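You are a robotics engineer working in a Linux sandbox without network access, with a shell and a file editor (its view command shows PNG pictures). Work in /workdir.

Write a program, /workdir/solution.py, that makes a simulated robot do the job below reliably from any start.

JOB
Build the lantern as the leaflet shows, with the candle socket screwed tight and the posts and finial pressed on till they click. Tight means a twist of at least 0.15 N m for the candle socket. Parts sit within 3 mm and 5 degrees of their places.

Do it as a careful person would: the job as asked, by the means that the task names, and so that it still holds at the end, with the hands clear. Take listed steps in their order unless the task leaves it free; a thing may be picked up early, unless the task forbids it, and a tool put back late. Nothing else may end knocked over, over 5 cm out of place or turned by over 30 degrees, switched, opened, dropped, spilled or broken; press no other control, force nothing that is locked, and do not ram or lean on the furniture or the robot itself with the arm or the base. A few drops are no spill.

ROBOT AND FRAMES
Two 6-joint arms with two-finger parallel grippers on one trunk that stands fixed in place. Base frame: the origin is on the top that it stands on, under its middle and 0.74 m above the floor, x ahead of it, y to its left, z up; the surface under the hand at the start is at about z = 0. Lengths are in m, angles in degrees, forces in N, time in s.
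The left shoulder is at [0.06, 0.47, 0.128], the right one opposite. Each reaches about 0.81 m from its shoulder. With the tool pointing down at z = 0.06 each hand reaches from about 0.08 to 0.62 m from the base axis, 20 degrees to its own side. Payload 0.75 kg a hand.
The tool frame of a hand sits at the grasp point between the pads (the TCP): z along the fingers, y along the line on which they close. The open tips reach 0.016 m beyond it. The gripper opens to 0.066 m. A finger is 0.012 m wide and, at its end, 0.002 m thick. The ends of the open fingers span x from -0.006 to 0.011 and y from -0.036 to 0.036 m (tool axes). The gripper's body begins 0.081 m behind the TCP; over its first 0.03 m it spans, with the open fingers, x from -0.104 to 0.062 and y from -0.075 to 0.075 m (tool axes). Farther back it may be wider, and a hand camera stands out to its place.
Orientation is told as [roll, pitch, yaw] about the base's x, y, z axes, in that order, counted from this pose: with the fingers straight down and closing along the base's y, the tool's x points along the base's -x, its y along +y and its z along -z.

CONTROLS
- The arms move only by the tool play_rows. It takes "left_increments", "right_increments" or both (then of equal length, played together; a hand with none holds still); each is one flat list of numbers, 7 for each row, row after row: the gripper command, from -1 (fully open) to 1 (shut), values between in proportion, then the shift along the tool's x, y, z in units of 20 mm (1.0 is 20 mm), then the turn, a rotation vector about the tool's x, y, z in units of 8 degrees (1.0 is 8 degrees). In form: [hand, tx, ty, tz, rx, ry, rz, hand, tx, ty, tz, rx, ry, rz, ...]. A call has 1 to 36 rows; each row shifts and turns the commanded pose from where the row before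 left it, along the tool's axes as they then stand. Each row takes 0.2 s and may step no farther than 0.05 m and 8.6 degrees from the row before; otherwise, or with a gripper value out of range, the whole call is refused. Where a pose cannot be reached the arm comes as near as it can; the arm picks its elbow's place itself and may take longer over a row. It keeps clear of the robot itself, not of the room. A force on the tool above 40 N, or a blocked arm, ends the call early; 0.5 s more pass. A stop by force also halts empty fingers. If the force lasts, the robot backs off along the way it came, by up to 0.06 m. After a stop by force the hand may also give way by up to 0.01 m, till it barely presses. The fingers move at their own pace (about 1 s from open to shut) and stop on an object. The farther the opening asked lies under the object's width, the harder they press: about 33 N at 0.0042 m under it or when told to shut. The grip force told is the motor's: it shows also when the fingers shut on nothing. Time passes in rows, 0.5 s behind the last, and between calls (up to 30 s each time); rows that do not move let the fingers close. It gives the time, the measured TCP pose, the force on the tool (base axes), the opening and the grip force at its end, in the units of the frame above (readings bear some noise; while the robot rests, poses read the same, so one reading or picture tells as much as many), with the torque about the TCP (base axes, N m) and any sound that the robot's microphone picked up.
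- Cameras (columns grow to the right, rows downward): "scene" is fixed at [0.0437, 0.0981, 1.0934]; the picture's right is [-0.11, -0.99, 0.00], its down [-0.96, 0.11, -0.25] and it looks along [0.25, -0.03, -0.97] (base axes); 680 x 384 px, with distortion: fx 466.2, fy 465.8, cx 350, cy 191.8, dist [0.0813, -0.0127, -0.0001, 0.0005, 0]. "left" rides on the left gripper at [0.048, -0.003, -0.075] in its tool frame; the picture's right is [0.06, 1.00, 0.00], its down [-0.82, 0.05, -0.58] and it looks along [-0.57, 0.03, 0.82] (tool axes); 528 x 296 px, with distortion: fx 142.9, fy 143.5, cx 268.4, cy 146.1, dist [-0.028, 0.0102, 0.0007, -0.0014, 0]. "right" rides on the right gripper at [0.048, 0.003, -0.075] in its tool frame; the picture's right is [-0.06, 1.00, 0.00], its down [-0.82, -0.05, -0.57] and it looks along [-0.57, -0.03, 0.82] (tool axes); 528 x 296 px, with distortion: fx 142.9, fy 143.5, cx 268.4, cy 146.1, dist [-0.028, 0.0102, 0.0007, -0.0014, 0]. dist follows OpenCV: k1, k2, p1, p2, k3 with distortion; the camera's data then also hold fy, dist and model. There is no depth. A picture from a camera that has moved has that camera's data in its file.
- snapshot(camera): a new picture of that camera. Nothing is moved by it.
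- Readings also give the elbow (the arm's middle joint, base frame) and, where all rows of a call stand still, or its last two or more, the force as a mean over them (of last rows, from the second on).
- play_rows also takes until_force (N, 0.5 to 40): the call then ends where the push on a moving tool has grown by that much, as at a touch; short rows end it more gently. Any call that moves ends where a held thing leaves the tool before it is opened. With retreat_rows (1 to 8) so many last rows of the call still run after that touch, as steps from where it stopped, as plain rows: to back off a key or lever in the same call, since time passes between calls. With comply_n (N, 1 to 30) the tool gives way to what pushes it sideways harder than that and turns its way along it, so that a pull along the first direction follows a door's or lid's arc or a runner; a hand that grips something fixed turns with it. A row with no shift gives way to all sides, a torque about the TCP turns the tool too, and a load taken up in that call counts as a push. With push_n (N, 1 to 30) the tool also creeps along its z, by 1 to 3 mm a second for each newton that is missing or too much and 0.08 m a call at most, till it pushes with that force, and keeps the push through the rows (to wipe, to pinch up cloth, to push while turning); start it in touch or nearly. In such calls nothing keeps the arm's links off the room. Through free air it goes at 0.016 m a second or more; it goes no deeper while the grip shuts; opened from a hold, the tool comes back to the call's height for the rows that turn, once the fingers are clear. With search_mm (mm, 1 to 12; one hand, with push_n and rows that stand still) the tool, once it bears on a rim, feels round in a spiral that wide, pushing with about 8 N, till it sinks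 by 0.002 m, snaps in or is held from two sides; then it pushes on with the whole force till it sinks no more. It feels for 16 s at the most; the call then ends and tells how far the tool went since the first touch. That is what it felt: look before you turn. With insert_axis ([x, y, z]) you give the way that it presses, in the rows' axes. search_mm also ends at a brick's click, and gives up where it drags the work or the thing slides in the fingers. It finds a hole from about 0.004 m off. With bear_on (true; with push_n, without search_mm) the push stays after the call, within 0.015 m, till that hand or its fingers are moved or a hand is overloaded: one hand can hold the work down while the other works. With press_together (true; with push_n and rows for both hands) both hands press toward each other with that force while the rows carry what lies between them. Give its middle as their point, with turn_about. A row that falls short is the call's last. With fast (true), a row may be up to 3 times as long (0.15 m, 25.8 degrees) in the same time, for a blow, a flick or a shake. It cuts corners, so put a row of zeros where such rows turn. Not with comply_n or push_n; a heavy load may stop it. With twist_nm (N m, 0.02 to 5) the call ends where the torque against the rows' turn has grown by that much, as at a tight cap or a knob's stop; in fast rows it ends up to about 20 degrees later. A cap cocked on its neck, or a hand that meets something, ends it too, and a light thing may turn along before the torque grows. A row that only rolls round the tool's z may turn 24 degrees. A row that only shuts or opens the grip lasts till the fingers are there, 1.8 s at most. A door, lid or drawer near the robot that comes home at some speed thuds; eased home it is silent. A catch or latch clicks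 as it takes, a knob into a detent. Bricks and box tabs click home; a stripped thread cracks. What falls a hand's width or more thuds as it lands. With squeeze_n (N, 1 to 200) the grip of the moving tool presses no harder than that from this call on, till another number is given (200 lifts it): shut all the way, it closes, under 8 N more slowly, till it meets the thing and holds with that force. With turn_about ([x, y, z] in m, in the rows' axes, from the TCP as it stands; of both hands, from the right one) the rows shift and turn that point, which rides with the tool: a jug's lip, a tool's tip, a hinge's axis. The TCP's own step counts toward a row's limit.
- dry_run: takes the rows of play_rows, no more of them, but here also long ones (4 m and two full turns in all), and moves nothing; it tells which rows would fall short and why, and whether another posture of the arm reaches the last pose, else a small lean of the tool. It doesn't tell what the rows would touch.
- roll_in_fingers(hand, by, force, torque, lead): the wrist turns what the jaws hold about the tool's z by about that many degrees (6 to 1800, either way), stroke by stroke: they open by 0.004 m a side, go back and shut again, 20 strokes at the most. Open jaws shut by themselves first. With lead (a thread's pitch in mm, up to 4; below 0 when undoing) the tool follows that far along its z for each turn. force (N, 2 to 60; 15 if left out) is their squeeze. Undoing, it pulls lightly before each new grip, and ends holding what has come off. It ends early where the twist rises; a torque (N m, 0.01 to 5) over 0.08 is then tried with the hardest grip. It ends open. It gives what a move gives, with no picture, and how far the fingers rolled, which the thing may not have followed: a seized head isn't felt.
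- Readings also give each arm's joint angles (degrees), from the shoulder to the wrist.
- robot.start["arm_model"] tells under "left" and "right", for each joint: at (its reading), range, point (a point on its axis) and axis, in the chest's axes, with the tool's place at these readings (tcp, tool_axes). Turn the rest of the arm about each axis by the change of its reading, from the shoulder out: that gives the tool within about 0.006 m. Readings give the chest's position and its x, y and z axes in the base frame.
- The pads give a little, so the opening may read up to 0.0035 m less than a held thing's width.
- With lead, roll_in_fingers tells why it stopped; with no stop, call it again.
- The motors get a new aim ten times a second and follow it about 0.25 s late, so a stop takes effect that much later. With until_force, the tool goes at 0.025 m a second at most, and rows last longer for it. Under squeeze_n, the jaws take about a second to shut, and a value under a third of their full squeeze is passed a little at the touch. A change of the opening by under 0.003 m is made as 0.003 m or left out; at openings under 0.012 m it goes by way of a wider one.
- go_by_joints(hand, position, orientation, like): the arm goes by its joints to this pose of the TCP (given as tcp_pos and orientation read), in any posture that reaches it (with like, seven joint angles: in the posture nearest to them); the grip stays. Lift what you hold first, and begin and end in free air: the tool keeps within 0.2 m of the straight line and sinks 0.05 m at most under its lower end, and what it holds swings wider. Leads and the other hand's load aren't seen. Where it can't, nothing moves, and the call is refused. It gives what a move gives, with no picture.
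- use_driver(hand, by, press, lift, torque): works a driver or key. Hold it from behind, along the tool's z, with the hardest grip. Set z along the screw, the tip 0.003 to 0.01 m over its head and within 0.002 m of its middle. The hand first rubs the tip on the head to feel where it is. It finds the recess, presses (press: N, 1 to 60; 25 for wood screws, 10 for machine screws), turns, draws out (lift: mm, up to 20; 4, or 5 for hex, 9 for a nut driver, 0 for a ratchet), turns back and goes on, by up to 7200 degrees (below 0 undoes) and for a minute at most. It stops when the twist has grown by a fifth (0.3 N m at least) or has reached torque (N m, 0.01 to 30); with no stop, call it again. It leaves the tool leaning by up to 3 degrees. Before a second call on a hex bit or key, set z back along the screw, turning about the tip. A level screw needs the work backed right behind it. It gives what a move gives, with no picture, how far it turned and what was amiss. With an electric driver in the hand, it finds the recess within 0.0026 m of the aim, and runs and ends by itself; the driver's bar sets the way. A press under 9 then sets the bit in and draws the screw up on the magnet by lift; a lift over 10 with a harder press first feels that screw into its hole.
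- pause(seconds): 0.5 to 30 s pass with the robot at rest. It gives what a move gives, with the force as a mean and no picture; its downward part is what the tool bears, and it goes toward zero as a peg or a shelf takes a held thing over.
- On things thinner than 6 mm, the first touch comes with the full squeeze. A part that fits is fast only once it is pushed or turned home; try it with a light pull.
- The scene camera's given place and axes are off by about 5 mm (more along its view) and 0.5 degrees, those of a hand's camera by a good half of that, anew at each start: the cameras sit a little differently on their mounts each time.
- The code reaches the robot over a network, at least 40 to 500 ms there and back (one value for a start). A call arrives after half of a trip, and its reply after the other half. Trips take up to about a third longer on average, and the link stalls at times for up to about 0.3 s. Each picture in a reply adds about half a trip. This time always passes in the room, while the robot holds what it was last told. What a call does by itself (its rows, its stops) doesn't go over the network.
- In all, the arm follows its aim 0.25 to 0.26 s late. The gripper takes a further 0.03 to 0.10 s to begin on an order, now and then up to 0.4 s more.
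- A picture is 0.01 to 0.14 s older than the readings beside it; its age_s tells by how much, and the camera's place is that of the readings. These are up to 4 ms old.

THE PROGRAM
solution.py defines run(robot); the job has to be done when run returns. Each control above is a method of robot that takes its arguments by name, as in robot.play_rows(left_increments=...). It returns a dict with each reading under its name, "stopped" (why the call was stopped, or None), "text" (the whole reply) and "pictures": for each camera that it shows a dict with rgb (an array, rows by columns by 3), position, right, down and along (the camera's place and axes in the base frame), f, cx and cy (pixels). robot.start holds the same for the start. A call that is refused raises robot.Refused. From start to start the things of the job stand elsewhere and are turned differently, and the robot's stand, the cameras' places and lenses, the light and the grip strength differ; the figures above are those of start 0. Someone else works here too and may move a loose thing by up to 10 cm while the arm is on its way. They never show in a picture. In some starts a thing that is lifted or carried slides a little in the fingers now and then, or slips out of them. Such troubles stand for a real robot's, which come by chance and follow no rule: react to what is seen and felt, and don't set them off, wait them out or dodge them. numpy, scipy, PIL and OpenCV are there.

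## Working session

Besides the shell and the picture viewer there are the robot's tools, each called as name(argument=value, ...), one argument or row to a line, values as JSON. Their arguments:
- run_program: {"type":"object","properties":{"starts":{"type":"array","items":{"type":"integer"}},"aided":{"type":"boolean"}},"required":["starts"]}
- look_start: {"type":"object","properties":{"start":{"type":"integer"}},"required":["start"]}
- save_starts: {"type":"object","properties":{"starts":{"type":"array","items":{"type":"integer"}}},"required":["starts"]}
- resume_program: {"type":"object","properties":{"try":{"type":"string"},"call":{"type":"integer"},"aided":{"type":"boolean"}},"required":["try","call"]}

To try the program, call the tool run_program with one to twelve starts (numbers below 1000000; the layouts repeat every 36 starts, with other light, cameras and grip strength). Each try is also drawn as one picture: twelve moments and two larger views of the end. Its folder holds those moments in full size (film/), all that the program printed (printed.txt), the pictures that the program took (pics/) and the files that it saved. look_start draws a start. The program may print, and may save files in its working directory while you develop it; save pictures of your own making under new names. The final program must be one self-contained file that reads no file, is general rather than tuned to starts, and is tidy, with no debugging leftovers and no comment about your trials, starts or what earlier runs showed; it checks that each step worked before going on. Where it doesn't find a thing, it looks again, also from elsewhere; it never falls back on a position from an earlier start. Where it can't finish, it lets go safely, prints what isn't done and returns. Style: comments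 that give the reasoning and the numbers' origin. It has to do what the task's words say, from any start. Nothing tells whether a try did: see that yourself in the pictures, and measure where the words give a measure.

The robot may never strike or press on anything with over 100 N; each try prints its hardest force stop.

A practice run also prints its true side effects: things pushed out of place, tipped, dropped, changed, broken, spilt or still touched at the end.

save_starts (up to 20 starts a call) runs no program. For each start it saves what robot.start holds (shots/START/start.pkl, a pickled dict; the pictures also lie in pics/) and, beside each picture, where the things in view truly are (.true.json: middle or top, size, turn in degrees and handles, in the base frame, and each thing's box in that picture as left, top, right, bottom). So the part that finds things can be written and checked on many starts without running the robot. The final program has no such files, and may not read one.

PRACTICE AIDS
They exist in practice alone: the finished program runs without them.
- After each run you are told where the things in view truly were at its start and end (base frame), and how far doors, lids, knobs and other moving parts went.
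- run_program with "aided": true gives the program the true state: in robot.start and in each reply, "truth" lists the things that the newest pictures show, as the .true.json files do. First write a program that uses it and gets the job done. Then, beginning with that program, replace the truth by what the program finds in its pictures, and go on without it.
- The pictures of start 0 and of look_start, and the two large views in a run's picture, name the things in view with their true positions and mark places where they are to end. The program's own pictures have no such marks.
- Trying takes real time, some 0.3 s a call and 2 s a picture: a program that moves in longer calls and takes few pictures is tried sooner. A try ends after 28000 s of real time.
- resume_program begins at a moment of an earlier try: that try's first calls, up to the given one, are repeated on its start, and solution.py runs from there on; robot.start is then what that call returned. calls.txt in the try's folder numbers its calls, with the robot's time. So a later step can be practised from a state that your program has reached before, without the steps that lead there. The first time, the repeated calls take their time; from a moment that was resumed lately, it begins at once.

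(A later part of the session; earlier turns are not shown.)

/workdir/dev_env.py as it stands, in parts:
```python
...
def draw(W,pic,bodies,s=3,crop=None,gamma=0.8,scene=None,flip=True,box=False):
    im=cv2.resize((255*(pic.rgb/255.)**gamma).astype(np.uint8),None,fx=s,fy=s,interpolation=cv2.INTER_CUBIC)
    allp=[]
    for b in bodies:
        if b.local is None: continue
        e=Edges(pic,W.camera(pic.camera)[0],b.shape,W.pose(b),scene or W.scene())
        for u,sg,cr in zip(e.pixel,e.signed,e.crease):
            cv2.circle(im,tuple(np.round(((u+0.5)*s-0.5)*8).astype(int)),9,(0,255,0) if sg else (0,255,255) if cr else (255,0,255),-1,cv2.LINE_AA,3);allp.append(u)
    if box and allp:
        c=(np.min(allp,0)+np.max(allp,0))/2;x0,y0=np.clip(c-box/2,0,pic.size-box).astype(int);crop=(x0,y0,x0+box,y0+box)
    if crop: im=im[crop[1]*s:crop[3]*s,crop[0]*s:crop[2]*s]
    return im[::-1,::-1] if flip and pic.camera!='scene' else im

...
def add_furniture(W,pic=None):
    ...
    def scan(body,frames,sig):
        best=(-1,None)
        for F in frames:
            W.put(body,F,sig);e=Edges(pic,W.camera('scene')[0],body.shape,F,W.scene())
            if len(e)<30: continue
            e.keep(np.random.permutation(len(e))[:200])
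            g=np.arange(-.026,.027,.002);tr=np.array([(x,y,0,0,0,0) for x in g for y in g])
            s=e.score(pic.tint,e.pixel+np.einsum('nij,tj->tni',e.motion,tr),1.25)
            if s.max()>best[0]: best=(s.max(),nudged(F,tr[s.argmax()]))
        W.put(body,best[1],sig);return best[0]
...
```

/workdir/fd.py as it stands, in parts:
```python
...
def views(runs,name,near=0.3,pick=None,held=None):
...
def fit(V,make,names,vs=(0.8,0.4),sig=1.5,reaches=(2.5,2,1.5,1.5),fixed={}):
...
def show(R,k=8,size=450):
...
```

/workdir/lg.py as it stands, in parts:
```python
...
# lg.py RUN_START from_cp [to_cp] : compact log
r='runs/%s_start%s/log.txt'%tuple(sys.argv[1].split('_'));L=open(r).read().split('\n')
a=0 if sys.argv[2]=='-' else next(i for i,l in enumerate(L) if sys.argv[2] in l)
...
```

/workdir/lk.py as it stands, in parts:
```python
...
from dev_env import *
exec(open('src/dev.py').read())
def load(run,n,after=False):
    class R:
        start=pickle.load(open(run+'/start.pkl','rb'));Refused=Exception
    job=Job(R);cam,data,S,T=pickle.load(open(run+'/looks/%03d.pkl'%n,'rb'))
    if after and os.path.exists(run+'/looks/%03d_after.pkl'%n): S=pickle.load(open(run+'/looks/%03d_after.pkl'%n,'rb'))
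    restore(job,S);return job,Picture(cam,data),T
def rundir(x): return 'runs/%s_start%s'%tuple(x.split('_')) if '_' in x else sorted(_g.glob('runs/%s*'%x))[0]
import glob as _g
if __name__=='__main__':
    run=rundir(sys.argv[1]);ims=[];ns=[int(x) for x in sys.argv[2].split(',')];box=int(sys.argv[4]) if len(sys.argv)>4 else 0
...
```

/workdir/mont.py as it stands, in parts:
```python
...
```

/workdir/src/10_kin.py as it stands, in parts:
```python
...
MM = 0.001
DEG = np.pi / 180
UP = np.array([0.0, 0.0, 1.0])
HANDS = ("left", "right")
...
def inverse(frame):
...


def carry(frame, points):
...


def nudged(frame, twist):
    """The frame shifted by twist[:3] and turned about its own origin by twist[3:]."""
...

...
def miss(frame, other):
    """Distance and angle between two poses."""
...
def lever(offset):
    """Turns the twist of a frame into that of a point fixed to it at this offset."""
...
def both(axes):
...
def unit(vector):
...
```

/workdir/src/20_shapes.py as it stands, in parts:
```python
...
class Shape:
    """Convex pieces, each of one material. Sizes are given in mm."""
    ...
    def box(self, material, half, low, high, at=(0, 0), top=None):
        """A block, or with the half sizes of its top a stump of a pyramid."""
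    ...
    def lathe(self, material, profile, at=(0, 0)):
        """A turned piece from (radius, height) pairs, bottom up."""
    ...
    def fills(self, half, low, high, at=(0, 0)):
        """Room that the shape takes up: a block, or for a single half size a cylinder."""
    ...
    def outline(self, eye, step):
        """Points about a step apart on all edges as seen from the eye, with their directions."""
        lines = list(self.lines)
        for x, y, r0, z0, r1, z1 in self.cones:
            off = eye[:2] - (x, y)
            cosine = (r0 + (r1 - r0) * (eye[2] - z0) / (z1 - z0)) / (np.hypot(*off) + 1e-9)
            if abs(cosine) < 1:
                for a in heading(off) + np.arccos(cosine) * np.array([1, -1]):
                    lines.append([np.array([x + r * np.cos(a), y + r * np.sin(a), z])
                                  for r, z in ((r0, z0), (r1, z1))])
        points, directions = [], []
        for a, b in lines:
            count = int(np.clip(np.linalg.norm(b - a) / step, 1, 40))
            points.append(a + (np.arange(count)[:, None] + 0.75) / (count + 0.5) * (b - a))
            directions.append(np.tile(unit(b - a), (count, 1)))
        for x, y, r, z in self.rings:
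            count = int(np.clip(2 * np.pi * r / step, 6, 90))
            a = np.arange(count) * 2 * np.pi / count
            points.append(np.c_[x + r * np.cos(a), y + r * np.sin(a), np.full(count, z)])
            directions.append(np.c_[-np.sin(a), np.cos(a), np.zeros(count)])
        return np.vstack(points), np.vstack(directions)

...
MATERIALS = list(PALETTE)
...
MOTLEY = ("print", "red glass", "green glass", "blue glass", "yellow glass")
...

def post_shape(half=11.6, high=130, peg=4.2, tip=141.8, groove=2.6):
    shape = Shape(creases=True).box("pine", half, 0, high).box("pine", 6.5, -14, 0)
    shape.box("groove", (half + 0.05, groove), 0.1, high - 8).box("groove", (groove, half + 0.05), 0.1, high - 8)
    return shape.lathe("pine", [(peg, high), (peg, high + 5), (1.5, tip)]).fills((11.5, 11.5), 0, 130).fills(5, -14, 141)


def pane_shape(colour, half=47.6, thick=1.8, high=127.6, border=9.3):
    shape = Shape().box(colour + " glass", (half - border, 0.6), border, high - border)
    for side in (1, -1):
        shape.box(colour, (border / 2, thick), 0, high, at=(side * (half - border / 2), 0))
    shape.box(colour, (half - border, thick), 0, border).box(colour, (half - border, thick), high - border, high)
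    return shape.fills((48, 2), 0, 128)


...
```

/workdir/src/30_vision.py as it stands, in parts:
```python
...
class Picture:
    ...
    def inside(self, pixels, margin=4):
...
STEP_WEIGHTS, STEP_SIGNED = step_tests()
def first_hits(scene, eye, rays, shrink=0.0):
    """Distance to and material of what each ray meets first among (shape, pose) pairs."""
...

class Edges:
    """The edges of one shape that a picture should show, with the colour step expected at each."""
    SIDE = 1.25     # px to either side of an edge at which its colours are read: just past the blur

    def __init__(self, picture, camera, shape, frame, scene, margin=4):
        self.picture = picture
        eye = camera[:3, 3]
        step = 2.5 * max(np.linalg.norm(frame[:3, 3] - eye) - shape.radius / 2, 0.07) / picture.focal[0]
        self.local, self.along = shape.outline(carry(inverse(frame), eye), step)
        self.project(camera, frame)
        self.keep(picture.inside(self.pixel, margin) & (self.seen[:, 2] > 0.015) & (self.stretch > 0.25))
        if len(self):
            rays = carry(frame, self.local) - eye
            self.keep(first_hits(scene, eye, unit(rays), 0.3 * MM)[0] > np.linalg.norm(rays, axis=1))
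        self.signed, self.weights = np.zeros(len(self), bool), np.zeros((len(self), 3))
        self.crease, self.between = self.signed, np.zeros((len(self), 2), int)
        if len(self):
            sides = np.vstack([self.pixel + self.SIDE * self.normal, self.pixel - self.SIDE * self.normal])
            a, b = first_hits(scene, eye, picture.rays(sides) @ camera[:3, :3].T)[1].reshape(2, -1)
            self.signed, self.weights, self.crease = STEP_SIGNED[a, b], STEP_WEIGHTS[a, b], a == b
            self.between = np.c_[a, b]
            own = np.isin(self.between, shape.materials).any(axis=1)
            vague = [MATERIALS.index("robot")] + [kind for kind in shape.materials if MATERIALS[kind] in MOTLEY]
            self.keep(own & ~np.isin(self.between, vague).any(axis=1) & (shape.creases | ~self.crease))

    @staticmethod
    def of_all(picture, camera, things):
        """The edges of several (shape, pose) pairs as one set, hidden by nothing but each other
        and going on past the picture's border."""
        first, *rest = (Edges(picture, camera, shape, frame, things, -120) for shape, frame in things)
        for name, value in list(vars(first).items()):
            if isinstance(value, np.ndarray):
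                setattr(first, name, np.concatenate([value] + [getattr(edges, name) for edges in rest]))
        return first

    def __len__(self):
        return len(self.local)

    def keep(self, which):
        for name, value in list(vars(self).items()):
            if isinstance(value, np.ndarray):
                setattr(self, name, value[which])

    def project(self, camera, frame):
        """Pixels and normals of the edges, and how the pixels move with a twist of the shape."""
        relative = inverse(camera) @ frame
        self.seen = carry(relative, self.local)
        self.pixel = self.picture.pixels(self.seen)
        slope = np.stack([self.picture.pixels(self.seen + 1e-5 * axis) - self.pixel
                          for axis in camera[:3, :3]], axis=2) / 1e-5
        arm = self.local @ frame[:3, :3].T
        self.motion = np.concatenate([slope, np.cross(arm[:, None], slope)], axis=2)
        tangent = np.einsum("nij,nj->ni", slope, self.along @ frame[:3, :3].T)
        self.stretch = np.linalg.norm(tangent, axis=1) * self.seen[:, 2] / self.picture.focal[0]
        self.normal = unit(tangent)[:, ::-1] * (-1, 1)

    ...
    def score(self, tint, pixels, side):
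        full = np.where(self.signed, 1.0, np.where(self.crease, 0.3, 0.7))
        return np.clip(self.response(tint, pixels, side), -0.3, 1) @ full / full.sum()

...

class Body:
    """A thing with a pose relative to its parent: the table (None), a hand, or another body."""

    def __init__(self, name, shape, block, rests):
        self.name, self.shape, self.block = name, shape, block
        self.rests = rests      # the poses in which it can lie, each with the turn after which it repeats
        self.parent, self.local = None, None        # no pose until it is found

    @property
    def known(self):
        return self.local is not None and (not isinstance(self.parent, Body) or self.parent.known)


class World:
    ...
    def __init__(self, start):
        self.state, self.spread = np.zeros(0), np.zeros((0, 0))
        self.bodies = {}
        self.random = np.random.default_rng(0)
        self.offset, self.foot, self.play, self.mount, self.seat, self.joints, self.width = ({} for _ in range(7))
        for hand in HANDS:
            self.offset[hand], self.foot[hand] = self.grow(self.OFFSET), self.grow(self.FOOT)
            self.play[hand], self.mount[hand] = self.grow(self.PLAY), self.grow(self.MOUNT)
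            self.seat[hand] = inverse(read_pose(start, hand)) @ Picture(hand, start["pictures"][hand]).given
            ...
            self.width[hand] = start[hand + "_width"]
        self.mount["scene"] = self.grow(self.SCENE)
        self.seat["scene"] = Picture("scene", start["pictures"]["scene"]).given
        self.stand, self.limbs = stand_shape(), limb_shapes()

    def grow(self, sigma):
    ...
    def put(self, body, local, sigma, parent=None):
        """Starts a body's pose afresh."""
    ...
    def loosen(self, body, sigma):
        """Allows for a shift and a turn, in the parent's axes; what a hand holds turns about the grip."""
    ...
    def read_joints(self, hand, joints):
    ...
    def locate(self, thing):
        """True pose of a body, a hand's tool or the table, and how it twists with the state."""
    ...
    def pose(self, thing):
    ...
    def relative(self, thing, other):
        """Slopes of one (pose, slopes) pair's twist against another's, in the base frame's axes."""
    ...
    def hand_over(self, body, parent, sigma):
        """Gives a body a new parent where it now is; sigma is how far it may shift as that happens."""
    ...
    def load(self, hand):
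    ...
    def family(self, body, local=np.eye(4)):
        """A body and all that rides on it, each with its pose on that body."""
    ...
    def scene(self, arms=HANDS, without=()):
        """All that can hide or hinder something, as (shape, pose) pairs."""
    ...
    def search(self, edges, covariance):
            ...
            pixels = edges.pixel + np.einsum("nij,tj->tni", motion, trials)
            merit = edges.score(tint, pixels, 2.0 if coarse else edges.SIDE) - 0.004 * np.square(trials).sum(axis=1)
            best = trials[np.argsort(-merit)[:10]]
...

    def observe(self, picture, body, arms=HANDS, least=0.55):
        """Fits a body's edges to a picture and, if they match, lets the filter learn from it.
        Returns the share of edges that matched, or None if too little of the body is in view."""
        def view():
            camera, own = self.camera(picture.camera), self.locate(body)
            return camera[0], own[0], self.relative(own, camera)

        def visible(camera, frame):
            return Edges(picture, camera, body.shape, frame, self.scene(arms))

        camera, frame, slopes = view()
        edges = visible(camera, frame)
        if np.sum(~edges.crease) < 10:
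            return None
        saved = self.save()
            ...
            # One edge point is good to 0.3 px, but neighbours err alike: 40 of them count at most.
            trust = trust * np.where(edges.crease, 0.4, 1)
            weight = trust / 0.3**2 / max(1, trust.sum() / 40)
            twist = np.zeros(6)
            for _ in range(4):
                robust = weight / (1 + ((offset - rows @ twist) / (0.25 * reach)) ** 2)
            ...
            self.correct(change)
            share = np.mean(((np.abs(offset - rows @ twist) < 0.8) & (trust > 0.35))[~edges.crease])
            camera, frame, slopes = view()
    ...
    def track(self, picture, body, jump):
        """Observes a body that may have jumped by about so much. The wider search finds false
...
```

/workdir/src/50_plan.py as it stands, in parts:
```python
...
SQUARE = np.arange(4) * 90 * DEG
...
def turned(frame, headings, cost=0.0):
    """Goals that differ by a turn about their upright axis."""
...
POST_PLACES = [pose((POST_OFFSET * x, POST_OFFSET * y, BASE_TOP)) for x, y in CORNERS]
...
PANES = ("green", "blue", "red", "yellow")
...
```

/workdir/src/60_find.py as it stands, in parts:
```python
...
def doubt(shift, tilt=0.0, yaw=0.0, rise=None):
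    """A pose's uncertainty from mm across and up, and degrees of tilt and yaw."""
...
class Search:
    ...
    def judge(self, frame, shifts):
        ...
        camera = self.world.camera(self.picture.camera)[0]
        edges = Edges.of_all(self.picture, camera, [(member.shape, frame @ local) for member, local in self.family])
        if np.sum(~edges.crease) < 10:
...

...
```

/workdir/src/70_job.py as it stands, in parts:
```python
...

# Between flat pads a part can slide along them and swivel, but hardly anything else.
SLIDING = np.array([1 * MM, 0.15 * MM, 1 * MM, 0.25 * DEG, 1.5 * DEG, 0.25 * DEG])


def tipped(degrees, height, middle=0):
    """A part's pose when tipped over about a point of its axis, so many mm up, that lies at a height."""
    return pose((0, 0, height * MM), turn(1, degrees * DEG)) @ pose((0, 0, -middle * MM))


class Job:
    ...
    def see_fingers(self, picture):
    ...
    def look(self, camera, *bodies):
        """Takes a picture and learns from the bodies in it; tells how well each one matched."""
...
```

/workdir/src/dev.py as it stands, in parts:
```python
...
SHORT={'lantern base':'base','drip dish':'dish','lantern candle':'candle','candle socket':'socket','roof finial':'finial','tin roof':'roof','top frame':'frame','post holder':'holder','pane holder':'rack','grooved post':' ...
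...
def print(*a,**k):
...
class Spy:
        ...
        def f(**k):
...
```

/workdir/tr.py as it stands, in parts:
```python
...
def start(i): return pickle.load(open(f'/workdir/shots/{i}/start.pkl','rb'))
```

View /workdir/v/a.png

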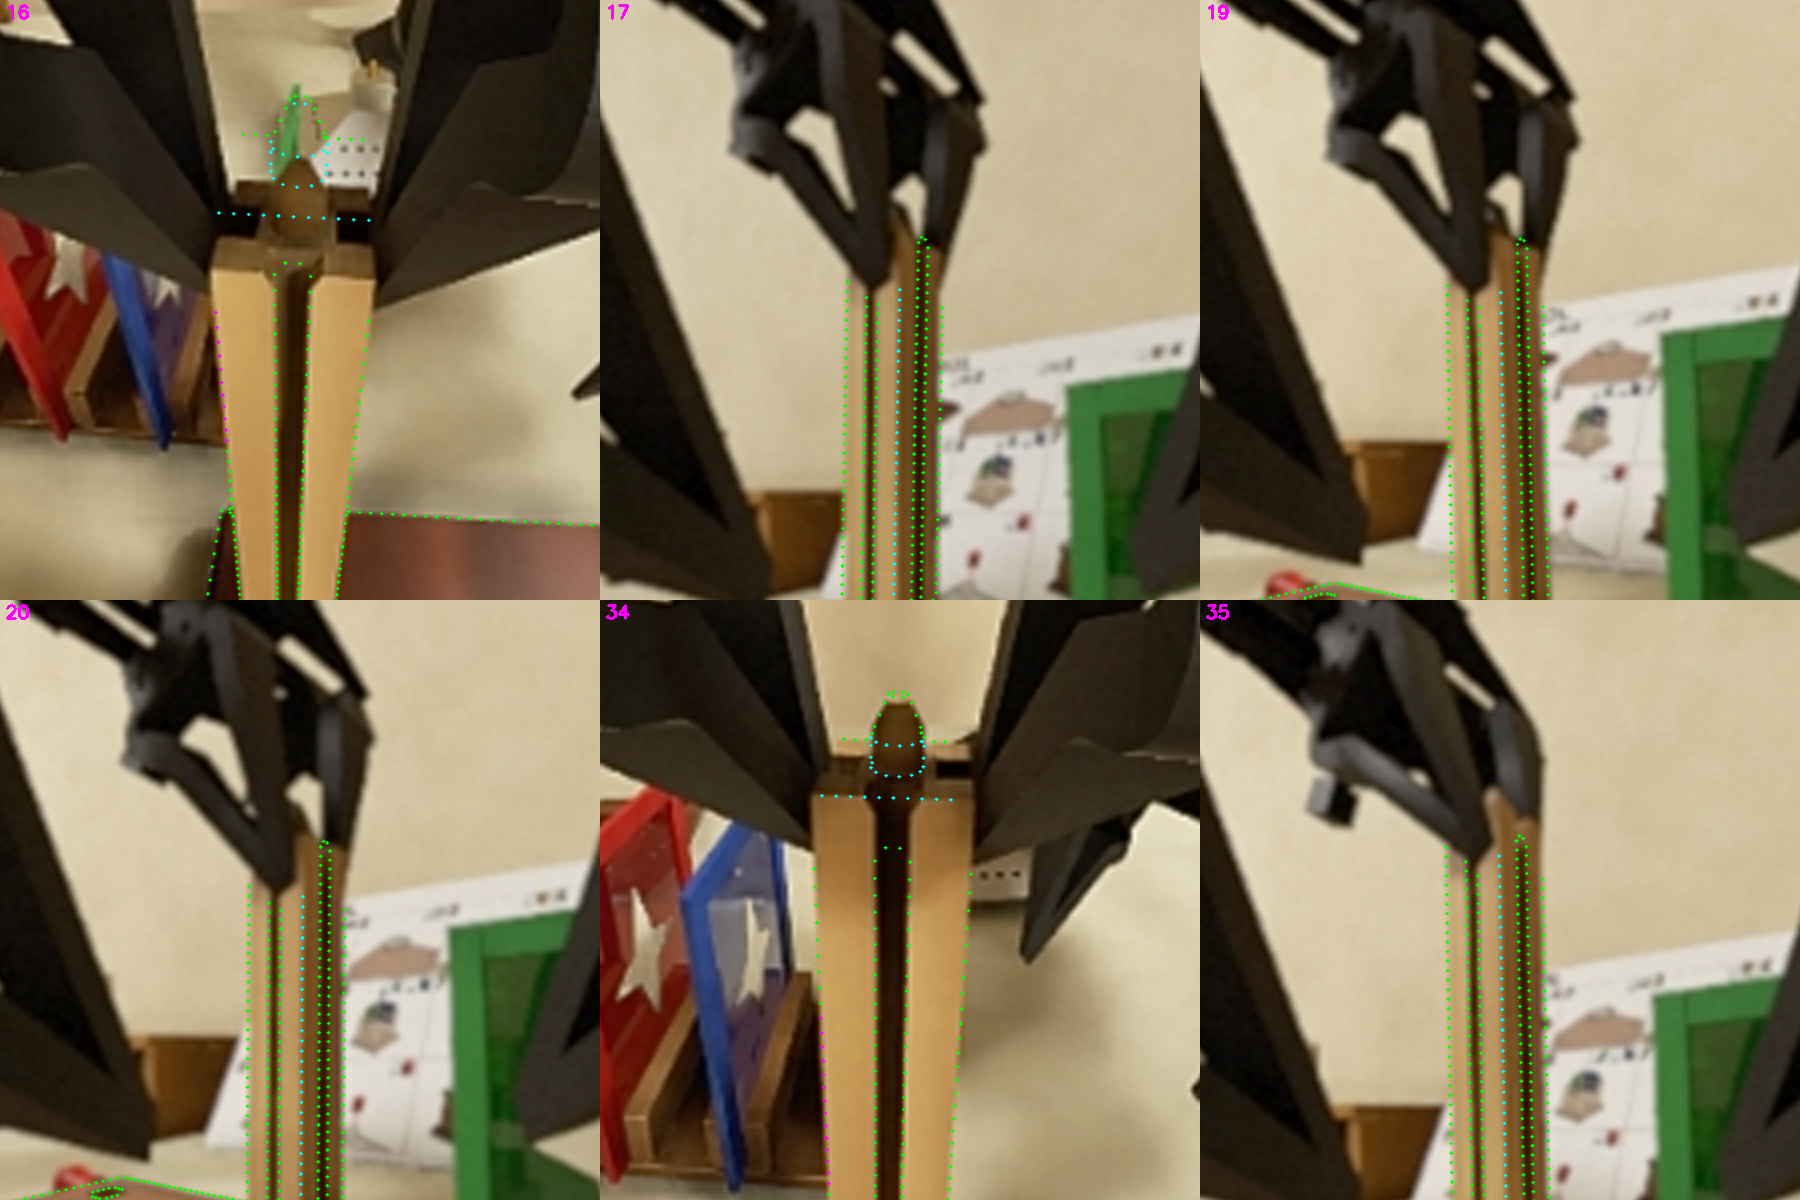

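```bash
cd /workdir; python3 - <<'E'
p='src/20_shapes.py';s=open(p).read()
s=s.replace('''        """Points about a step apart on all edges as seen from the eye, with their directions."""''','''        """Points about a step apart on all edges as seen from the eye, with their directions and
        the number of the line, or quarter of a ring, that each lies on."""''')
s=s.replace('''        points, directions = [], []
        for a, b in lines:''','''        points, directions, numbers = [], [], []
        for a, b in lines:''')
s=s.replace('''            directions.append(np.tile(unit(b - a), (count, 1)))
''','''            directions.append(np.tile(unit(b - a), (count, 1)))
            numbers.append(np.full(count, 4 * len(numbers)))
''')
s=s.replace('''        return np.vstack(points), np.vstack(directions)''','''            numbers.append(4 * len(numbers) + np.arange(count) * 4 // count)
        return np.vstack(points), np.vstack(directions), np.concatenate(numbers)''')
old=s[s.index('def post_shape'):s.index('def pane_shape')]
new='''def post_shape(half=11.6, high=130, peg=4.2, tip=141.8, groove=2.6):
    shape = Shape(creases=True).box("pine", half, 0, high).box("pine", 6.5, -14, 0)
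    shape.box("groove", (half + 0.05, groove), 0.1, high - 8).box("groove", (groove, half + 0.05), 0.1, high - 8)
    # The grooves run out into funnels, so their ends show no edge.
    shape.lines = [(a, b) for a, b in shape.lines if a[2] != b[2] or a[2] not in (0.1 * MM, (high - 8) * MM)]
    return shape.lathe("pine", [(peg, high), (peg, high + 5), (1.5, tip)]).fills((11.5, 11.5), 0, 130).fills(5, -14, 141)


'''
s=s.replace(old,new)
open(p,'w').write(s)

p='src/30_vision.py';s=open(p).read()
s=s.replace("self.local, self.along = shape.outline(","self.local, self.along, self.line = shape.outline(")
s=s.replace('''    def project(self, camera, frame):''','''    def worth(self):
        """What each point counts. Those on one line err alike, so a line counts as a few at most."""
        return np.minimum(TUNE["line"] / np.bincount(self.line)[self.line], 1)

    def project(self, camera, frame):''')
s=s.replace('''full = np.where(self.signed, 1.0, np.where(self.crease, 0.3, 0.7))''','''full = np.where(self.signed, 1.0, np.where(self.crease, 0.3, 0.7)) * self.worth()''')
s=s.replace('''- 0.004 * np.square(trials)''','''- TUNE["prior"] * np.square(trials)''')
s=s.replace('''        self.mount["scene"] = self.grow(self.SCENE)
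''','''        self.mount["scene"], self.slack = self.grow(self.SCENE), self.grow(np.zeros(6))
''')
old=s[s.index('        def view():'):s.index('        camera, frame, slopes = view()\n        edges = visible(camera, frame)\n        if np.sum(~edges.crease) < 10:')]
new='''        def view():
            camera, own = self.camera(picture.camera), self.locate(body)
            slopes = self.relative(own, camera)
            slopes[:, self.slack] = np.eye(6)
            return camera[0], nudged(own[0], self.state[self.slack]), slopes

        def visible(camera, frame):
            return Edges(picture, camera, body.shape, frame, self.scene(arms, [body]) + [(body.shape, frame)])

        self.slacken(body, picture.camera)
'''
s=s.replace(old,new)
s=s.replace('''    def observe(self, picture''','''    def slacken(self, body, camera):
        """Allows for what one view gets wrong. A hand's camera sees its own load end-on, and is
        not to be trusted on how that has slid or swivelled between the pads."""
        root = np.diag(TUNE["slack"])
        if body.parent == camera and body.name != "fingers":
            root = both(self.pose(camera)[:3, :3]) @ lever(body.local[:3, 3]) * SLIDING * TUNE["own"]
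        self.state[self.slack], self.spread[self.slack], self.spread[:, self.slack] = 0, 0, 0
        self.spread[self.slack, self.slack] = root @ root.T

    def observe(self, picture''')
s=s.replace('''            trust = trust * np.where(edges.crease, 0.4, 1)
            weight = trust / 0.3**2 / max(1, trust.sum() / 40)
''','''            trust = trust * np.where(edges.crease, 0.4, 1)
            worth = trust * edges.worth()
            weight = worth / (0.3**2 + (TUNE["mm"] * MM * picture.focal[0] / edges.seen[:, 2]) ** 2) / max(1, worth.sum() / 40)
''')
s=s.replace('''share = np.mean(((np.abs(offset - rows @ twist) < 0.8) & (trust > 0.35))[~edges.crease])''','''share = np.average((np.abs(offset - rows @ twist) < 0.8) & (trust > 0.35), weights=edges.worth() ** TUNE["sharepow"] * ~edges.crease)''')
s=s.replace('''class Body:''','''# Between flat pads a part can slide along them and swivel, but hardly anything else.
SLIDING = np.array([1 * MM, 0.1 * MM, 1 * MM, 0.1 * DEG, 1.0 * DEG, 0.1 * DEG])
TUNE = dict(line=6, prior=0.008, slack=np.zeros(6), own=3, mm=0.15, sharepow=1)


class Body:''',1)
open(p,'w').write(s)
p='src/70_job.py';s=open(p).read()
s=s.replace(s[s.index('# Between flat pads'):s.index('def tipped')],'')
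open(p,'w').write(s)
E
cat > rp.py <<'E'
# replay of logged looks with the present filter; errors of held parts against the truth
from dev_env import *
import re,os
exec(open('src/dev.py').read())
def tp(T,name,near):
    T=list(T.values()) if isinstance(T,dict) else T
    c=[np.array(t['centre']) for t in T if SHORT.get(t['name'],t['name'].split()[0])==name.rstrip('0123')]
    return min(c,key=lambda x:np.linalg.norm(x-near)) if c else None
MID=dict(base=26,dish=6,socket=19.5,candle=30.5,post=63.5,frame=6.5,roof=39.5,finial=17,**{c:64 for c in PANES})
def centre(w,b): return carry(w.pose(b),[0,0,MID[b.name.rstrip('0123')]*MM])
def replay(run,verbose=False,upto=999,policy=None):
    class R: start=pickle.load(open(run+'/start.pkl','rb'));Refused=Exception
    job=Job(R);w=job.world;L={int(m[1]):re.findall(r'(\w+):',m[2]) for m in re.finditer(r'look(\d+) . (.*)',open(run+'/log.txt').read())}
    n=len(_g.glob(run+'/looks/???.pkl'));errs=[];prev=None;baseT=None
    for k in range(1,min(n,upto)+1):
        cam,data,S,T=pickle.load(open(run+'/looks/%03d.pkl'%k,'rb'));pic=Picture(cam,data)
        if k==1:
            P={x:l for x,(p,l) in S['bodies'].items() if l is not None}
            for x,l in P.items():
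                if x[:4]!='post' and x not in PANES: w.put(w.bodies[x],l,doubt(2,0.05,2,0.2))
            for grp,par in((job.posts,job.holder),(list(job.panes.values()),job.rack)):
                slots=[b.local for b in grp]
                for b in grp:
                    l=min(slots,key=lambda s:miss(w.pose(par)@s,P[b.name])[0]);b.local=l
        else:
            for x,(p,l) in S['bodies'].items():
                if l is not None and x!='fingers' and p!=prev['bodies'][x][0]:
                    w.hand_over(w.bodies[x],w.bodies[p[1:]] if p and p[0]=='@' else p,doubt(.6,.6,.6) if p in HANDS else doubt(1,1,1))
        for h in HANDS: w.read_joints(h,S['joints'][h]);w.width[h]=S['width'][h]
        prev=S
        if k not in L: job.see_fingers(pic);continue
        out=[]
        for x in L[k]:
            b=w.bodies[x];b0=b.local.copy()
            if b.parent in HANDS and cam!=b.parent: 
                w.loosen(b,TUNE.get('loose',0.3)*SLIDING);r=w.track(pic,b,4*SLIDING)
            elif b.parent in HANDS: r=w.observe(pic,b)
            elif x=='base': r=w.track(pic,b,doubt(3,0,2,0))
            else: r=w.observe(pic,b)
            if r is not None: out.append('%s:%.2f(%.1f)'%(x,r,miss(b0,b.local)[0]/MM))
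        t=tp(T,'base',centre(w,job.base));baseT=t if t is not None else baseT
        held=[b for b in w.bodies.values() if b.parent in HANDS and b.local is not None]
        for b in held:
            t=tp(T,b.name,centre(w,b))
            if t is not None and baseT is not None:
                e=(centre(w,b)-centre(w,job.base))-(t-baseT);e=e@w.pose(b.parent)[:3,:3] if 0 else e
                y=w.pose(b.parent)[:3,1];x=np.cross(y,UP);e=np.array([e@x,e@y,e[2]]);errs.append((k,cam==b.parent,b.name,e/MM));out.append('ERR %s'%(e/MM))
        if verbose: builtins.print(k,cam[0],' '.join(out))
    return job,errs
RUNS=['runs/018_start%d'%i for i in(2,5,14,23)]+['runs/016_start2']
def summary(runs=RUNS):
    E=[e for r in runs for e in replay(r)[1]]
    for name,sel in(('post',lambda n:n[:4]=='post'),('pane',lambda n:n in PANES),('other',lambda n:n[:4]!='post' and n not in PANES)):
        A=np.array([e[3] for e in E if sel(e[2])])
        if len(A): builtins.print(' ',name,len(A),'med',np.median(abs(A),0).round(2),'p90',np.percentile(abs(A),90,axis=0).round(2),'max',abs(A).max(0).round(1),'mean',A.mean(0).round(2))
np.set_printoptions(precision=2)
if __name__=='__main__':
    for a in sys.argv[2:]: k,v=a.split('=');TUNE[k]=eval(v)
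    if sys.argv[1]=='all': summary()
    else: replay('runs/%s_start%s'%tuple(sys.argv[1].split('_')),True)
E
time python3 rp.py 018_2 | tail -42
```

```text
Traceback (most recent call last):
  File "/workdir/rp.py", line 60, in <module>
    else: replay('runs/%s_start%s'%tuple(sys.argv[1].split('_')),True)
          ~~~~~~^^^^^^^^^^^^^^^^^^^^^^^^^^^^^^^^^^^^^^^^^^^^^^^^^^^^^^
  File "/workdir/rp.py", line 14, in replay
    n=len(_g.glob(run+'/looks/???.pkl'));errs=[];prev=None;baseT=None
          ^^
NameError: name '_g' is not defined. Did you mean: '_n'?

real	0m0.540s
user	0m0.645s
sys	0m0.062s
```

```bash
cd /workdir; sed -i 's/^import re,os/import re,os,glob as _g/' rp.py; export OMP_NUM_THREADS=1 OPENBLAS_NUM_THREADS=1; time python3 rp.py 018_2 | tail -26; time python3 rp.py all
```

```text
51 r base:1.00(0.0) post0:1.00(0.9) post1:0.86(0.1) post2:0.93(0.1) post3:0.88(0.0) green:0.81(3.5) ERR [ 1.27 -0.84 -0.71]
52 l post1:0.92(0.0) post3:0.46(0.0) green:0.85(0.4) ERR [ 1.35 -1.39 -0.59]
53 r base:1.00(0.0) post0:1.00(0.1) post1:0.87(0.1) post2:0.90(0.1) post3:0.84(0.2) green:0.95(0.5) ERR [ 1.57 -0.88 -0.02]
54 r post0:0.00(0.0) post1:0.21(0.0) post2:0.28(0.0) post3:0.05(0.0) green:0.83(0.4) ERR [ 2.56 -0.66  5.09]
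55 l post1:0.47(0.0) post3:0.60(0.3) green:0.64(0.2) ERR [ 3.41 -0.74  4.97]
56 l post1:0.91(0.0) post3:0.42(0.0) green:0.67(0.2) ERR [3.36 0.79 0.  ]
57 r post0:0.22(0.0) post1:0.85(0.1) post2:0.47(0.0) post3:0.37(0.0) green:0.95(0.8) ERR [ 2.72  0.56 -0.21]
58 l base:0.88(0.0) post1:0.95(0.1) post3:0.39(0.0) green:0.74(0.2) ERR [3.4  0.75 0.08]
59 r post0:1.00(0.1) post1:0.71(0.0) post2:0.87(0.1) post3:0.77(0.1) green:0.98(0.9) ERR [ 2.08 -0.21  0.8 ]
60 r post0:0.14(0.0) post1:0.52(0.0) post2:0.41(0.0) post3:0.15(0.0) green:0.62(0.3) ERR [2.42 0.68 2.26]
61 l base:1.00(0.0) post1:0.90(0.3) post2:0.07(0.0) ERR [2.83 0.58 2.04]
62 l post1:0.91(0.0) post3:0.41(0.0) green:0.70(0.1) ERR [3.3  1.99 0.73]
63 r post0:0.20(0.0) post1:0.71(0.0) post2:0.30(0.0) post3:0.27(0.0) green:0.94(0.1) ERR [2.75 1.91 0.82]
64 l post1:0.98(0.0) post3:0.41(0.0) green:0.76(0.1) ERR [0.7  1.91 0.14]
65 r post0:0.17(0.0) post1:0.75(0.0) post2:0.33(0.0) post3:0.26(0.0) green:0.95(2.6) ERR [1.83 1.68 0.34]
66 r post0:0.12(0.0) post1:0.08(0.0) post2:0.17(0.0) post3:0.14(0.0) green:0.96(37.7) ERR [ 7.17  1.37 11.21]
67 l post1:0.15(0.0) post3:0.45(0.0) green:0.72(0.3) ERR [ 8.07  1.7  11.1 ]
68 l post1:0.93(0.0) post3:0.39(0.0) green:0.80(0.2) ERR [7.38 1.74 1.59]
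69 r post0:0.07(0.0) post1:0.71(0.0) post2:0.29(0.0) post3:0.29(0.0) green:0.96(9.6) ERR [2.94 1.44 0.7 ]
70 l base:0.82(0.0) post1:0.93(0.0) post3:0.51(0.0) green:0.89(0.4) ERR [2.38 2.31 0.67]
71 r post0:0.00(0.0) post1:0.74(0.0) post2:0.35(0.0) post3:0.28(0.0) green:0.93(0.7) ERR [2.57 2.12 0.67]
72 r post0:0.21(0.0) post1:0.12(0.0) post2:0.18(0.0) post3:0.26(0.0) green:0.93(6.1) ERR [4.17 1.39 4.72]
73 l base:0.76(0.0) post1:0.31(0.0) post3:0.65(0.3) green:0.65(0.1) ERR [3.66 2.39 4.29]
74 s base:0.87(3.8) ERR [ 1.4  -0.75 -0.  ]
75 l base:0.90(0.1) ERR [ 2.43 -0.39  0.29]
76 r base:1.00(0.3) ERR [ 2.53 -0.27  0.15]
  post 117 med [0.51 0.58 0.35] p90 [1.29 1.22 1.22] max [ 3.6  1.6 11.4] mean [0.17 0.56 0.37]
  pane 97 med [1.19 0.79 0.58] p90 [3.71 1.91 4.46] max [10.7 13.3 70.1] mean [ 1.24 -0.25 -1.19]
  other 24 med [0.63 0.25 0.51] p90 [1.21 0.77 0.86] max [1.3 0.8 1.6] mean [-0.58  0.25  0.3 ]
real	0m15.473s
user	0m15.243s
sys	0m0.261s

real	1m18.867s
user	1m17.856s
sys	0m1.062s
```

```bash
cd /workdir; cat fd.py; cat tf.py
```

```text
# refit shape dims from the looks of runs: python3 fd.py
from lk import *
from scipy.spatial import cKDTree
src=open('fitdims.py').read();exec(src[src.index('def dense'):])
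import inspect
def views(runs,name,near=0.3,pick=None,held=None):
    V=[]
    for rn in runs:
        run=rundir(rn);N=len([f for f in os.listdir(run+'/looks') if 'after' not in f])
        cal={d[-1]:d for d in pickle.load(open(run+'/cal3.pkl','rb'))} if os.path.exists(run+'/cal3.pkl') else {}
        for n in range(1,N+1):
            if not os.path.exists(run+'/looks/%03d.pkl'%n) or (pick and not pick(n)): continue
            if n not in cal and not os.path.exists(run+'/looks/%03d_after.pkl'%n): continue
            job,pic,T=load(run,n,True);w=job.world
            if pic.camera=='scene': continue
            cam=w.camera(pic.camera)[0]
            if n in cal:
                cam=cal[n][2]
                for k,v in true_poses(T).items():
                    if k[:4]!='post' and k not in PANES and k!='rack': w.bodies[k].local=v
            for b in w.bodies.values():
                if (b.name==name or (name=='post' and b.name[:4]=='post') or (name=='pane' and b.name in PANES)) and b.local is not None and np.linalg.norm(w.pose(b)[:3,3]-cam[:3,3])<near:
                    if held is None or held==(b.parent in HANDS): V.append((pic,cam,w.scene(without=[b]),w.pose(b),b.name,(rn,n)))
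    return V
def fit(V,make,names,vs=(0.8,0.4),sig=1.5,reaches=(2.5,2,1.5,1.5),fixed={}):
    D0={k:v.default for k,v in inspect.signature(make).parameters.items()};D0.update(fixed)
    p0=np.array([D0[k] for k in names],float);p=p0.copy();vt=np.zeros((len(V),6));sv=np.r_[[vs[0]*MM]*3,[vs[1]*DEG]*3];m=len(p)
    mk=lambda p,nm:make(*([nm] if 'colour' in D0 else []),**{**fixed,**dict(zip(names,p))})
    for reach in reaches:
        S={nm:[mk(p+0.05*np.eye(m+1)[k,1:],nm) for k in range(m+1)] for nm in set(v[4] for v in V)};R=[]
        for j,(pic,cam,scene,frame,nm,_) in enumerate(V):
            sh=S[nm][0];F=nudged(frame,vt[j]);e=Edges(pic,cam,sh,F,scene+[(sh,F)])
            if len(e)<15: continue
            off,tr=e.measure(reach);J=np.einsum('ni,nij->nj',e.normal,e.motion);eye=carry(inverse(F),cam[:3,3])
            pts0,dr0=dense(sh,eye);i0=cKDTree(np.c_[pts0,dr0*0.01]).query(np.c_[e.local,e.along*0.01])[1]
            D=np.stack([(((dense(s2,eye)[0][i0]-pts0[i0])@F[:3,:3].T)*J[:,:3]).sum(1)/0.05 for s2 in S[nm][1:]],1)
            R.append((j,D,J,off,tr/.3**2/max(1,tr.sum()/40),tr))
        x=np.zeros(m);y={r[0]:np.zeros(6) for r in R}
        for _ in range(5):
            H=np.eye(m)/sig**2;g=-(p-p0)/sig**2;K={}
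            for j,D,J,off,w,tr in R:
                w=w/(1+((off-D@x-J@y[j])/(.25*reach))**2);Hj=np.linalg.inv(J.T@(w[:,None]*J)+np.diag(sv**-2.));C=D.T@(w[:,None]*J);gj=J.T@(w*off)-vt[j]/sv**2
                H+=D.T@(w[:,None]*D)-C@Hj@C.T;g+=D.T@(w*off)-C@Hj@gj;K[j]=(Hj,C,gj)
            x=np.linalg.solve(H,g);y={j:Hj@(gj-C.T@x) for j,(Hj,C,gj) in K.items()}
        p+=x
        for j in y: vt[j]+=y[j]
    sh=[np.mean((np.abs(off-D@x-J@y[j])<.8)&(tr>.35)) for j,D,J,off,w,tr in R]
    print(make.__name__,len(R),' '.join('%s=%.2f(%.2f)'%a for a in zip(names,p,np.sqrt(np.diag(np.linalg.inv(H))))),'share %.2f'%np.mean(sh),flush=True)
    return [(V[j],mk(p,V[j][4]),nudged(V[j][3],vt[j])) for j in y]
def show(R,k=8,size=450):
    class B: shape=None
    R=sorted(R,key=lambda r:np.linalg.norm(r[2][:3,3]-r[0][1][:3,3]));R=R[::max(1,len(R)//(2*k))][:k]
    ims=[overlay([(v[0],v[1],v[2])],B,sh,[F],size)[0] for v,sh,F in R];mont(ims,'v/a.png',4,1,[str(r[0][5]) for r in R])
# test the finder on saved starts: python3 tf.py 0 1 2
from dev_env import *
def sym_err(n,A,B):
    c=(0,0,.018) if n in('socket','finial') else (0,0,0)
    d=np.linalg.norm(carry(A,c)[:2]-carry(B,c)[:2])/MM
    if n in('socket','finial'): return d,angle_between(A[:3,2],B[:3,2])/DEG
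    per={'base':90,'frame':90,'roof':90,'holder':180,'rack':360}.get(n)
    return d,0 if per is None else abs(((heading(A[:3,0])-heading(B[:3,0]))/DEG+per/2)%per-per/2)
import os
FAST=os.environ.get('FAST')
if __name__=='__main__':
  for i in map(int,sys.argv[1:]):
    class R: start=start(i)
    job=Job(R);w=job.world;pic=Picture('scene',R.start['pictures']['scene']);T=true_poses(truth(i));out=[]
    for b,area in((job.leaflet,np.array([(.38,-.1),(.6,.28)])),(job.shelves,0),(job.base,TABLE),(job.rack,TABLE),(job.holder,TABLE),(job.frame,TABLE),(job.roof,TABLE),(job.finial,TABLE),(job.socket,TABLE),(job.dish,TABLE),(job.candle,TABLE)):
        if b is job.shelves:
            if not job.leaflet.known: continue
            y=job.leaflet.local[1,3];area=np.array([(.46,y-.05),(.58,y+.05)])
        if b.name in('rack','holder') and b.name in T and FAST: w.put(b,T[b.name],doubt(8,0,1,0));[w.observe(pic,m) for m,_ in w.family(b)];continue
        Search.log.clear();t=time.time();ok=Search(w,pic,b).place(area,b.rests[:1],least=.4 if b is job.shelves else .55)
        L=sorted(Search.log,key=lambda l:-l[0]*l[1])
        e='none' if not ok else '%.0fmm %.0fd'%sym_err(b.name,w.pose(b),T[b.name]) if b.name in T else str(w.pose(b)[:2,3].round(3))
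        bad=not ok or (b.name in T and sym_err(b.name,w.pose(b),T[b.name])[0]>32)
        out.append('%s%s'%(b.name[:3],'!%s%s'%(e,[l[:2] for l in L[:1]]) if bad else '(%.0f|%.0f)'%(100*L[0][0]*L[0][1],100*next((l[0]*l[1] for l in L if np.linalg.norm(l[2]-L[0][2])>.03),0))))
    print(i,' '.join(out),flush=True)
    im=draw(w,pic,[b for b in w.bodies.values() if b.known],s=2)
    cov=Search(w,pic,job.fingers).covered[:pic.size[1],:pic.size[0]];cov=cv2.resize(cov,im.shape[1::-1],interpolation=0)
    im[cv2.morphologyEx(cov,cv2.MORPH_GRADIENT,np.ones((2,2)))>0]=(255,0,0)
    cv2.imwrite('v/f%d.png'%i,im[...,::-1])
```

```bash
cd /workdir; export OMP_NUM_THREADS=1 OPENBLAS_NUM_THREADS=1; python3 - <<'E'
p='src/30_vision.py';s=open(p).read()
a=s.index('class Edges:');b=s.index('    def __len__(self):')
s=s[:a]+'''class Edges:
    """The edges that a picture should show of some shapes that move as one, with the colour step
    expected at each. The parts are (shape, pose on the frame) pairs; they may hide each other."""
    SIDE = 1.25     # px to either side of an edge at which its colours are read: just past the blur

    def __init__(self, picture, camera, parts, frame, scene, margin=4):
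        self.picture = picture
        eye, outlines = camera[:3, 3], []
        scene = scene + [(shape, frame @ local) for shape, local in parts]
        for index, (shape, local) in enumerate(parts):
            seen_from = carry(inverse(frame @ local), eye)
            step = 2.5 * max(np.linalg.norm(seen_from) - shape.radius / 2, 0.07) / picture.focal[0]
            points, along, lines = shape.outline(seen_from, step)
            outlines.append((carry(local, points), along @ local[:3, :3].T, lines * len(parts) + index))
        self.local, self.along, self.line = map(np.concatenate, zip(*outlines))
        self.project(camera, frame)
        self.keep(picture.inside(self.pixel, margin) & (self.seen[:, 2] > 0.015) & (self.stretch > 0.25))
        if len(self):
            rays = carry(frame, self.local) - eye
            self.keep(first_hits(scene, eye, unit(rays), 0.3 * MM)[0] > np.linalg.norm(rays, axis=1))
        self.signed, self.weights = np.zeros(len(self), bool), np.zeros((len(self), 3))
        self.crease, self.between = self.signed, np.zeros((len(self), 2), int)
        if len(self):
            sides = np.vstack([self.pixel + self.SIDE * self.normal, self.pixel - self.SIDE * self.normal])
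            a, b = first_hits(scene, eye, picture.rays(sides) @ camera[:3, :3].T)[1].reshape(2, -1)
            self.signed, self.weights, self.crease = STEP_SIGNED[a, b], STEP_WEIGHTS[a, b], a == b
            self.between = np.c_[a, b]
            usable = np.zeros(len(self), bool)
            for index, (shape, _) in enumerate(parts):
                vague = [MATERIALS.index("robot")] + [kind for kind in shape.materials if MATERIALS[kind] in MOTLEY]
                usable |= ((self.line % len(parts) == index) & np.isin(self.between, shape.materials).any(axis=1)
                           & ~np.isin(self.between, vague).any(axis=1) & (shape.creases | ~self.crease))
            self.keep(usable)

'''+s[b:]
s=s.replace('''            return Edges(picture, camera, body.shape, frame, self.scene(arms, [body]) + [(body.shape, frame)])
''','''            return Edges(picture, camera, [(member.shape, local) for member, local in whole], frame,
                         self.scene(arms, [member for member, _ in whole]))

        whole = [(member, local) for member, local in self.family(body) if member is body or member.fast]''')
s=s.replace('''        self.parent, self.local = None, None        # no pose until it is found
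''','''        self.parent, self.local = None, None        # no pose until it is found
        self.fast = False       # whether it has become one with its parent
''')
open(p,'w').write(s)
p='src/60_find.py';s=open(p).read()
s=s.replace('''Edges.of_all(self.picture, camera, [(member.shape, frame @ local) for member, local in self.family])''','''Edges(self.picture, camera, [(member.shape, local) for member, local in self.family], frame, [], -120)''')
open(p,'w').write(s)
import re
for p in('dev_env.py','fd.py','fitdims.py'):
    s=open(p).read()
    s=s.replace("b.shape,W.pose(b),scene or W.scene())","[(b.shape,np.eye(4))],W.pose(b),scene or W.scene())").replace("body.shape,F,W.scene())","[(body.shape,np.eye(4))],F,W.scene())").replace("Edges(pic,cam,sh,F,scene+[(sh,F)])","Edges(pic,cam,[(sh,np.eye(4))],F,scene)")
    open(p,'w').write(s)
p='rp.py';s=open(p).read()
s=s.replace('''doubt(.6,.6,.6) if p in HANDS else doubt(1,1,1))
''','''doubt(.6,.6,.6) if p in HANDS else doubt(1,1,1))
                    b=w.bodies[x]
                    if p=='@base' and x[:4]=='post':
                        w.put(b,min((X for P in POST_PLACES for _,X in turned(P,SQUARE)),key=lambda X:miss(X,b.local)[0]+miss(X,b.local)[1]),np.zeros(6),job.base);b.fast=True
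                        w.loosen(job.base,doubt(1,0,1,0))
''').replace("b=w.bodies[x];b0=b.local.copy()\n","b=w.bodies[x];b0=b.local.copy()\n            if b.fast: continue\n")
s=s.replace("        prev=S\n","        prev=S\n        if cam!='scene' and any(b.parent in HANDS and b.local is not None for b in w.bodies.values()): w.loosen(job.base,TUNE.get('bl',0.3)*doubt(1,0,1,0))\n")
open(p,'w').write(s)
E
grep -n "Edges(" fitdims.py; sed -n '/def dense/,$p' fitdims.py | head -40; time python3 rp.py all
```

```text
20:            e=Edges(pic,cam,sh,F,sc)
53:        e=Edges(pic,cam,sh,F,[(s,f) for s,f in scene if s is not body.shape]+[(sh,F)])
def dense(sh,eye):
    L=list(sh.lines);P=[];Dr=[]
    for x,y,r0,z0,r1,z1 in sh.cones:
        off=eye[:2]-(x,y);c=np.clip((r0+(r1-r0)*(eye[2]-z0)/(z1-z0))/(np.hypot(*off)+1e-9),-1,1)
        for a in heading(off)+np.arccos(c)*np.array([1,-1]): L.append([np.array([x+r*np.cos(a),y+r*np.sin(a),z]) for r,z in((r0,z0),(r1,z1))])
    t=np.linspace(0,1,100)[:,None]
    for a,b in L: P.append(a+t*(b-a));Dr.append(np.tile(unit(b-a),(100,1)))
    a=np.arange(200)*np.pi/100
    for x,y,r,z in sh.rings: P.append(np.c_[x+r*np.cos(a),y+r*np.sin(a),np.full(200,z)]);Dr.append(np.c_[-np.sin(a),np.cos(a),0*a])
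    return np.vstack(P),np.vstack(Dr)
def overlay(V,body,sh,Fs,size=450,pad=1.15,gamma=0.7):
    ims=[]
    for (pic,cam,scene),F in zip(V,Fs):
        e=Edges(pic,cam,sh,F,[(s,f) for s,f in scene if s is not body.shape]+[(sh,F)])
        if len(e)<3: continue
        lo,hi=e.pixel.min(0),e.pixel.max(0);box=int(min(max(hi-lo)*pad+6,290));x0,y0=np.clip((lo+hi)/2-box/2,0,pic.size-box).astype(int);s=size/box
        im=cv2.resize((255*(pic.rgb[y0:y0+box,x0:x0+box]/255.)**gamma).astype(np.uint8),(size,size),interpolation=cv2.INTER_CUBIC)
        for u,sg,cr in zip(e.pixel,e.signed,e.crease):
            cv2.circle(im,tuple(np.round(((u-(x0,y0)+0.5)*s-0.5)*8).astype(int)),9,(0,255,0) if sg else (0,255,255) if cr else (255,0,255),-1,cv2.LINE_AA,3)
        ims.append(im[::-1,::-1])
    return ims
  post 117 med [0.49 0.49 0.42] p90 [1.26 1.25 1.06] max [10.1  1.7 11.5] mean [-0.13  0.48  0.09]
  pane 97 med [0.92 0.7  0.36] p90 [3.47 1.66 4.15] max [10.6  2.6 70.6] mean [ 0.64  0.1  -1.62]
  other 24 med [0.56 0.26 0.51] p90 [1.13 0.73 0.93] max [1.3 0.8 1.6] mean [-0.56  0.23  0.31]
real	1m28.325s
user	1m27.201s
sys	0m1.399s
```

```bash
cd /workdir; export OMP_NUM_THREADS=1 OPENBLAS_NUM_THREADS=1; sed -i 's/e=Edges(pic,cam,sh,F,\[(s,f) for s,f in scene if s is not body.shape\]+\[(sh,F)\])/e=Edges(pic,cam,[(sh,np.eye(4))],F,[(s,f) for s,f in scene if s is not body.shape])/' fitdims.py
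python3 - <<'E'
p='rp.py';s=open(p).read()
s=s.replace("    n=len(_g","    P_={int(m[1])+d for m in re.finditer(r'short (?:[4-9]|\\d\\d)\\.\\d\\n  look(\\d+)',open(run+'/log.txt').read()) for d in(0,1)}\n    n=len(_g")
s=s.replace("        if k not in L: job.see_fingers(pic);continue\n","        if k not in L: job.see_fingers(pic);continue\n        if k in P_:\n            w.loosen(job.base,doubt(1.5,0,1,0));[w.loosen(b,SLIDING) for b in w.bodies.values() if b.parent in HANDS and b.local is not None];continue\n")
s=s.replace("    for a in sys.argv[2:]: k,v","    for a in sys.argv[2:]: k,v")
s=s.replace("E=[e for r in runs for e in replay(r)[1]]","E=[e for r in runs for e in replay(r,upto={'5':69,'23':40}.get(r.split('start')[1],999))[1]]")
s=s.replace("    if sys.argv[1]=='all': summary()","    if sys.argv[1]=='all': builtins.print(sys.argv[2:]);summary()")
open(p,'w').write(s)
E
cat > t18.py <<'E'
from fd import *
R=['018_2','018_5','018_14','018_23']
def V_(name,near):
    V=[]
    for rn in R:
        run=rundir(rn)
        import rp
        for k in range(1,200):
            if not os.path.exists(run+'/looks/%03d_after.pkl'%k): continue
        V+=views([rn],name,near)
    return V
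E
python3 - <<'E'
p='/workdir/rp.py';s=open(p).read()
s=s.replace("        if verbose: builtins","        if keep is not None:\n            for b in w.bodies.values():\n                if b.known and cam!='scene': keep.append((pic,w.camera(cam)[0],w.scene(without=[b]),w.pose(b),b.name,(run,k),b.parent))\n        if verbose: builtins").replace("policy=None","keep=None")
open(p,'w').write(s)
E
cat > t18.py <<'E'
from rp import *
import fd
K=[]
for r in RUNS[:4]: replay(r,keep=K,upto={'5':69,'23':40}.get(r.split('start')[1],999))
d=lambda v:np.linalg.norm(carry(v[3],(0,0,.065))-v[1][:3,3])
own=lambda v:v[6]==v[0].camera
for nm,V in(('own',[v for v in K if v[4] in PANES and own(v)]),('obs',[v for v in K if v[4] in PANES and v[6] in HANDS and not own(v)]),('rack',[v for v in K if v[4] in PANES and v[6] not in HANDS and d(v)<.25])):
    builtins.print(nm);Rr=fd.fit([v[:6] for v in V],fd.pane_shape,['half','thick','high','border'],vs=(1.0,.6))
    if nm=='obs': fd.show(Rr)
for nm,V in(('own',[v for v in K if v[4][:4]=='post' and own(v)]),('obs',[v for v in K if v[4][:4]=='post' and not own(v) and d(v)<.22][::3])):
    builtins.print(nm);Rr=fd.fit([v[:6] for v in V],fd.post_shape,['half','high','peg','tip','groove'],vs=(.6,.3))
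E
(python3 rp.py all > f1.txt &) ; python3 t18.py; cat f1.txt
```

```text
own
pane_shape 30 half=49.87(0.88) thick=1.95(0.05) high=130.12(0.62) border=0.20(0.16) share 0.80
obs
pane_shape 33 half=48.35(0.07) thick=0.00(0.03) high=128.64(0.15) border=10.29(0.24) share 0.95
rack
pane_shape 167 half=47.60(0.04) thick=1.88(0.01) high=127.41(0.09) border=10.72(0.07) share 0.81
own
post_shape 51 half=11.53(0.02) high=130.46(0.10) peg=4.21(0.02) tip=141.80(0.10) groove=2.61(0.01) share 0.85
obs
post_shape 73 half=11.51(0.01) high=130.18(0.09) peg=4.25(0.01) tip=141.60(0.10) groove=2.66(0.01) share 0.87
[]
  post 111 med [0.56 0.47 0.45] p90 [1.36 1.26 1.11] max [10.1  4.  11.5] mean [-0.05  0.52  0.09]
  pane 68 med [0.82 0.68 0.3 ] p90 [1.72 1.6  0.85] max [10.7  1.8  3.5] mean [ 0.33  0.12 -0.12]
  other 24 med [0.56 0.26 0.51] p90 [1.13 0.73 0.93] max [1.3 0.8 1.6] mean [-0.56  0.23  0.31]
```

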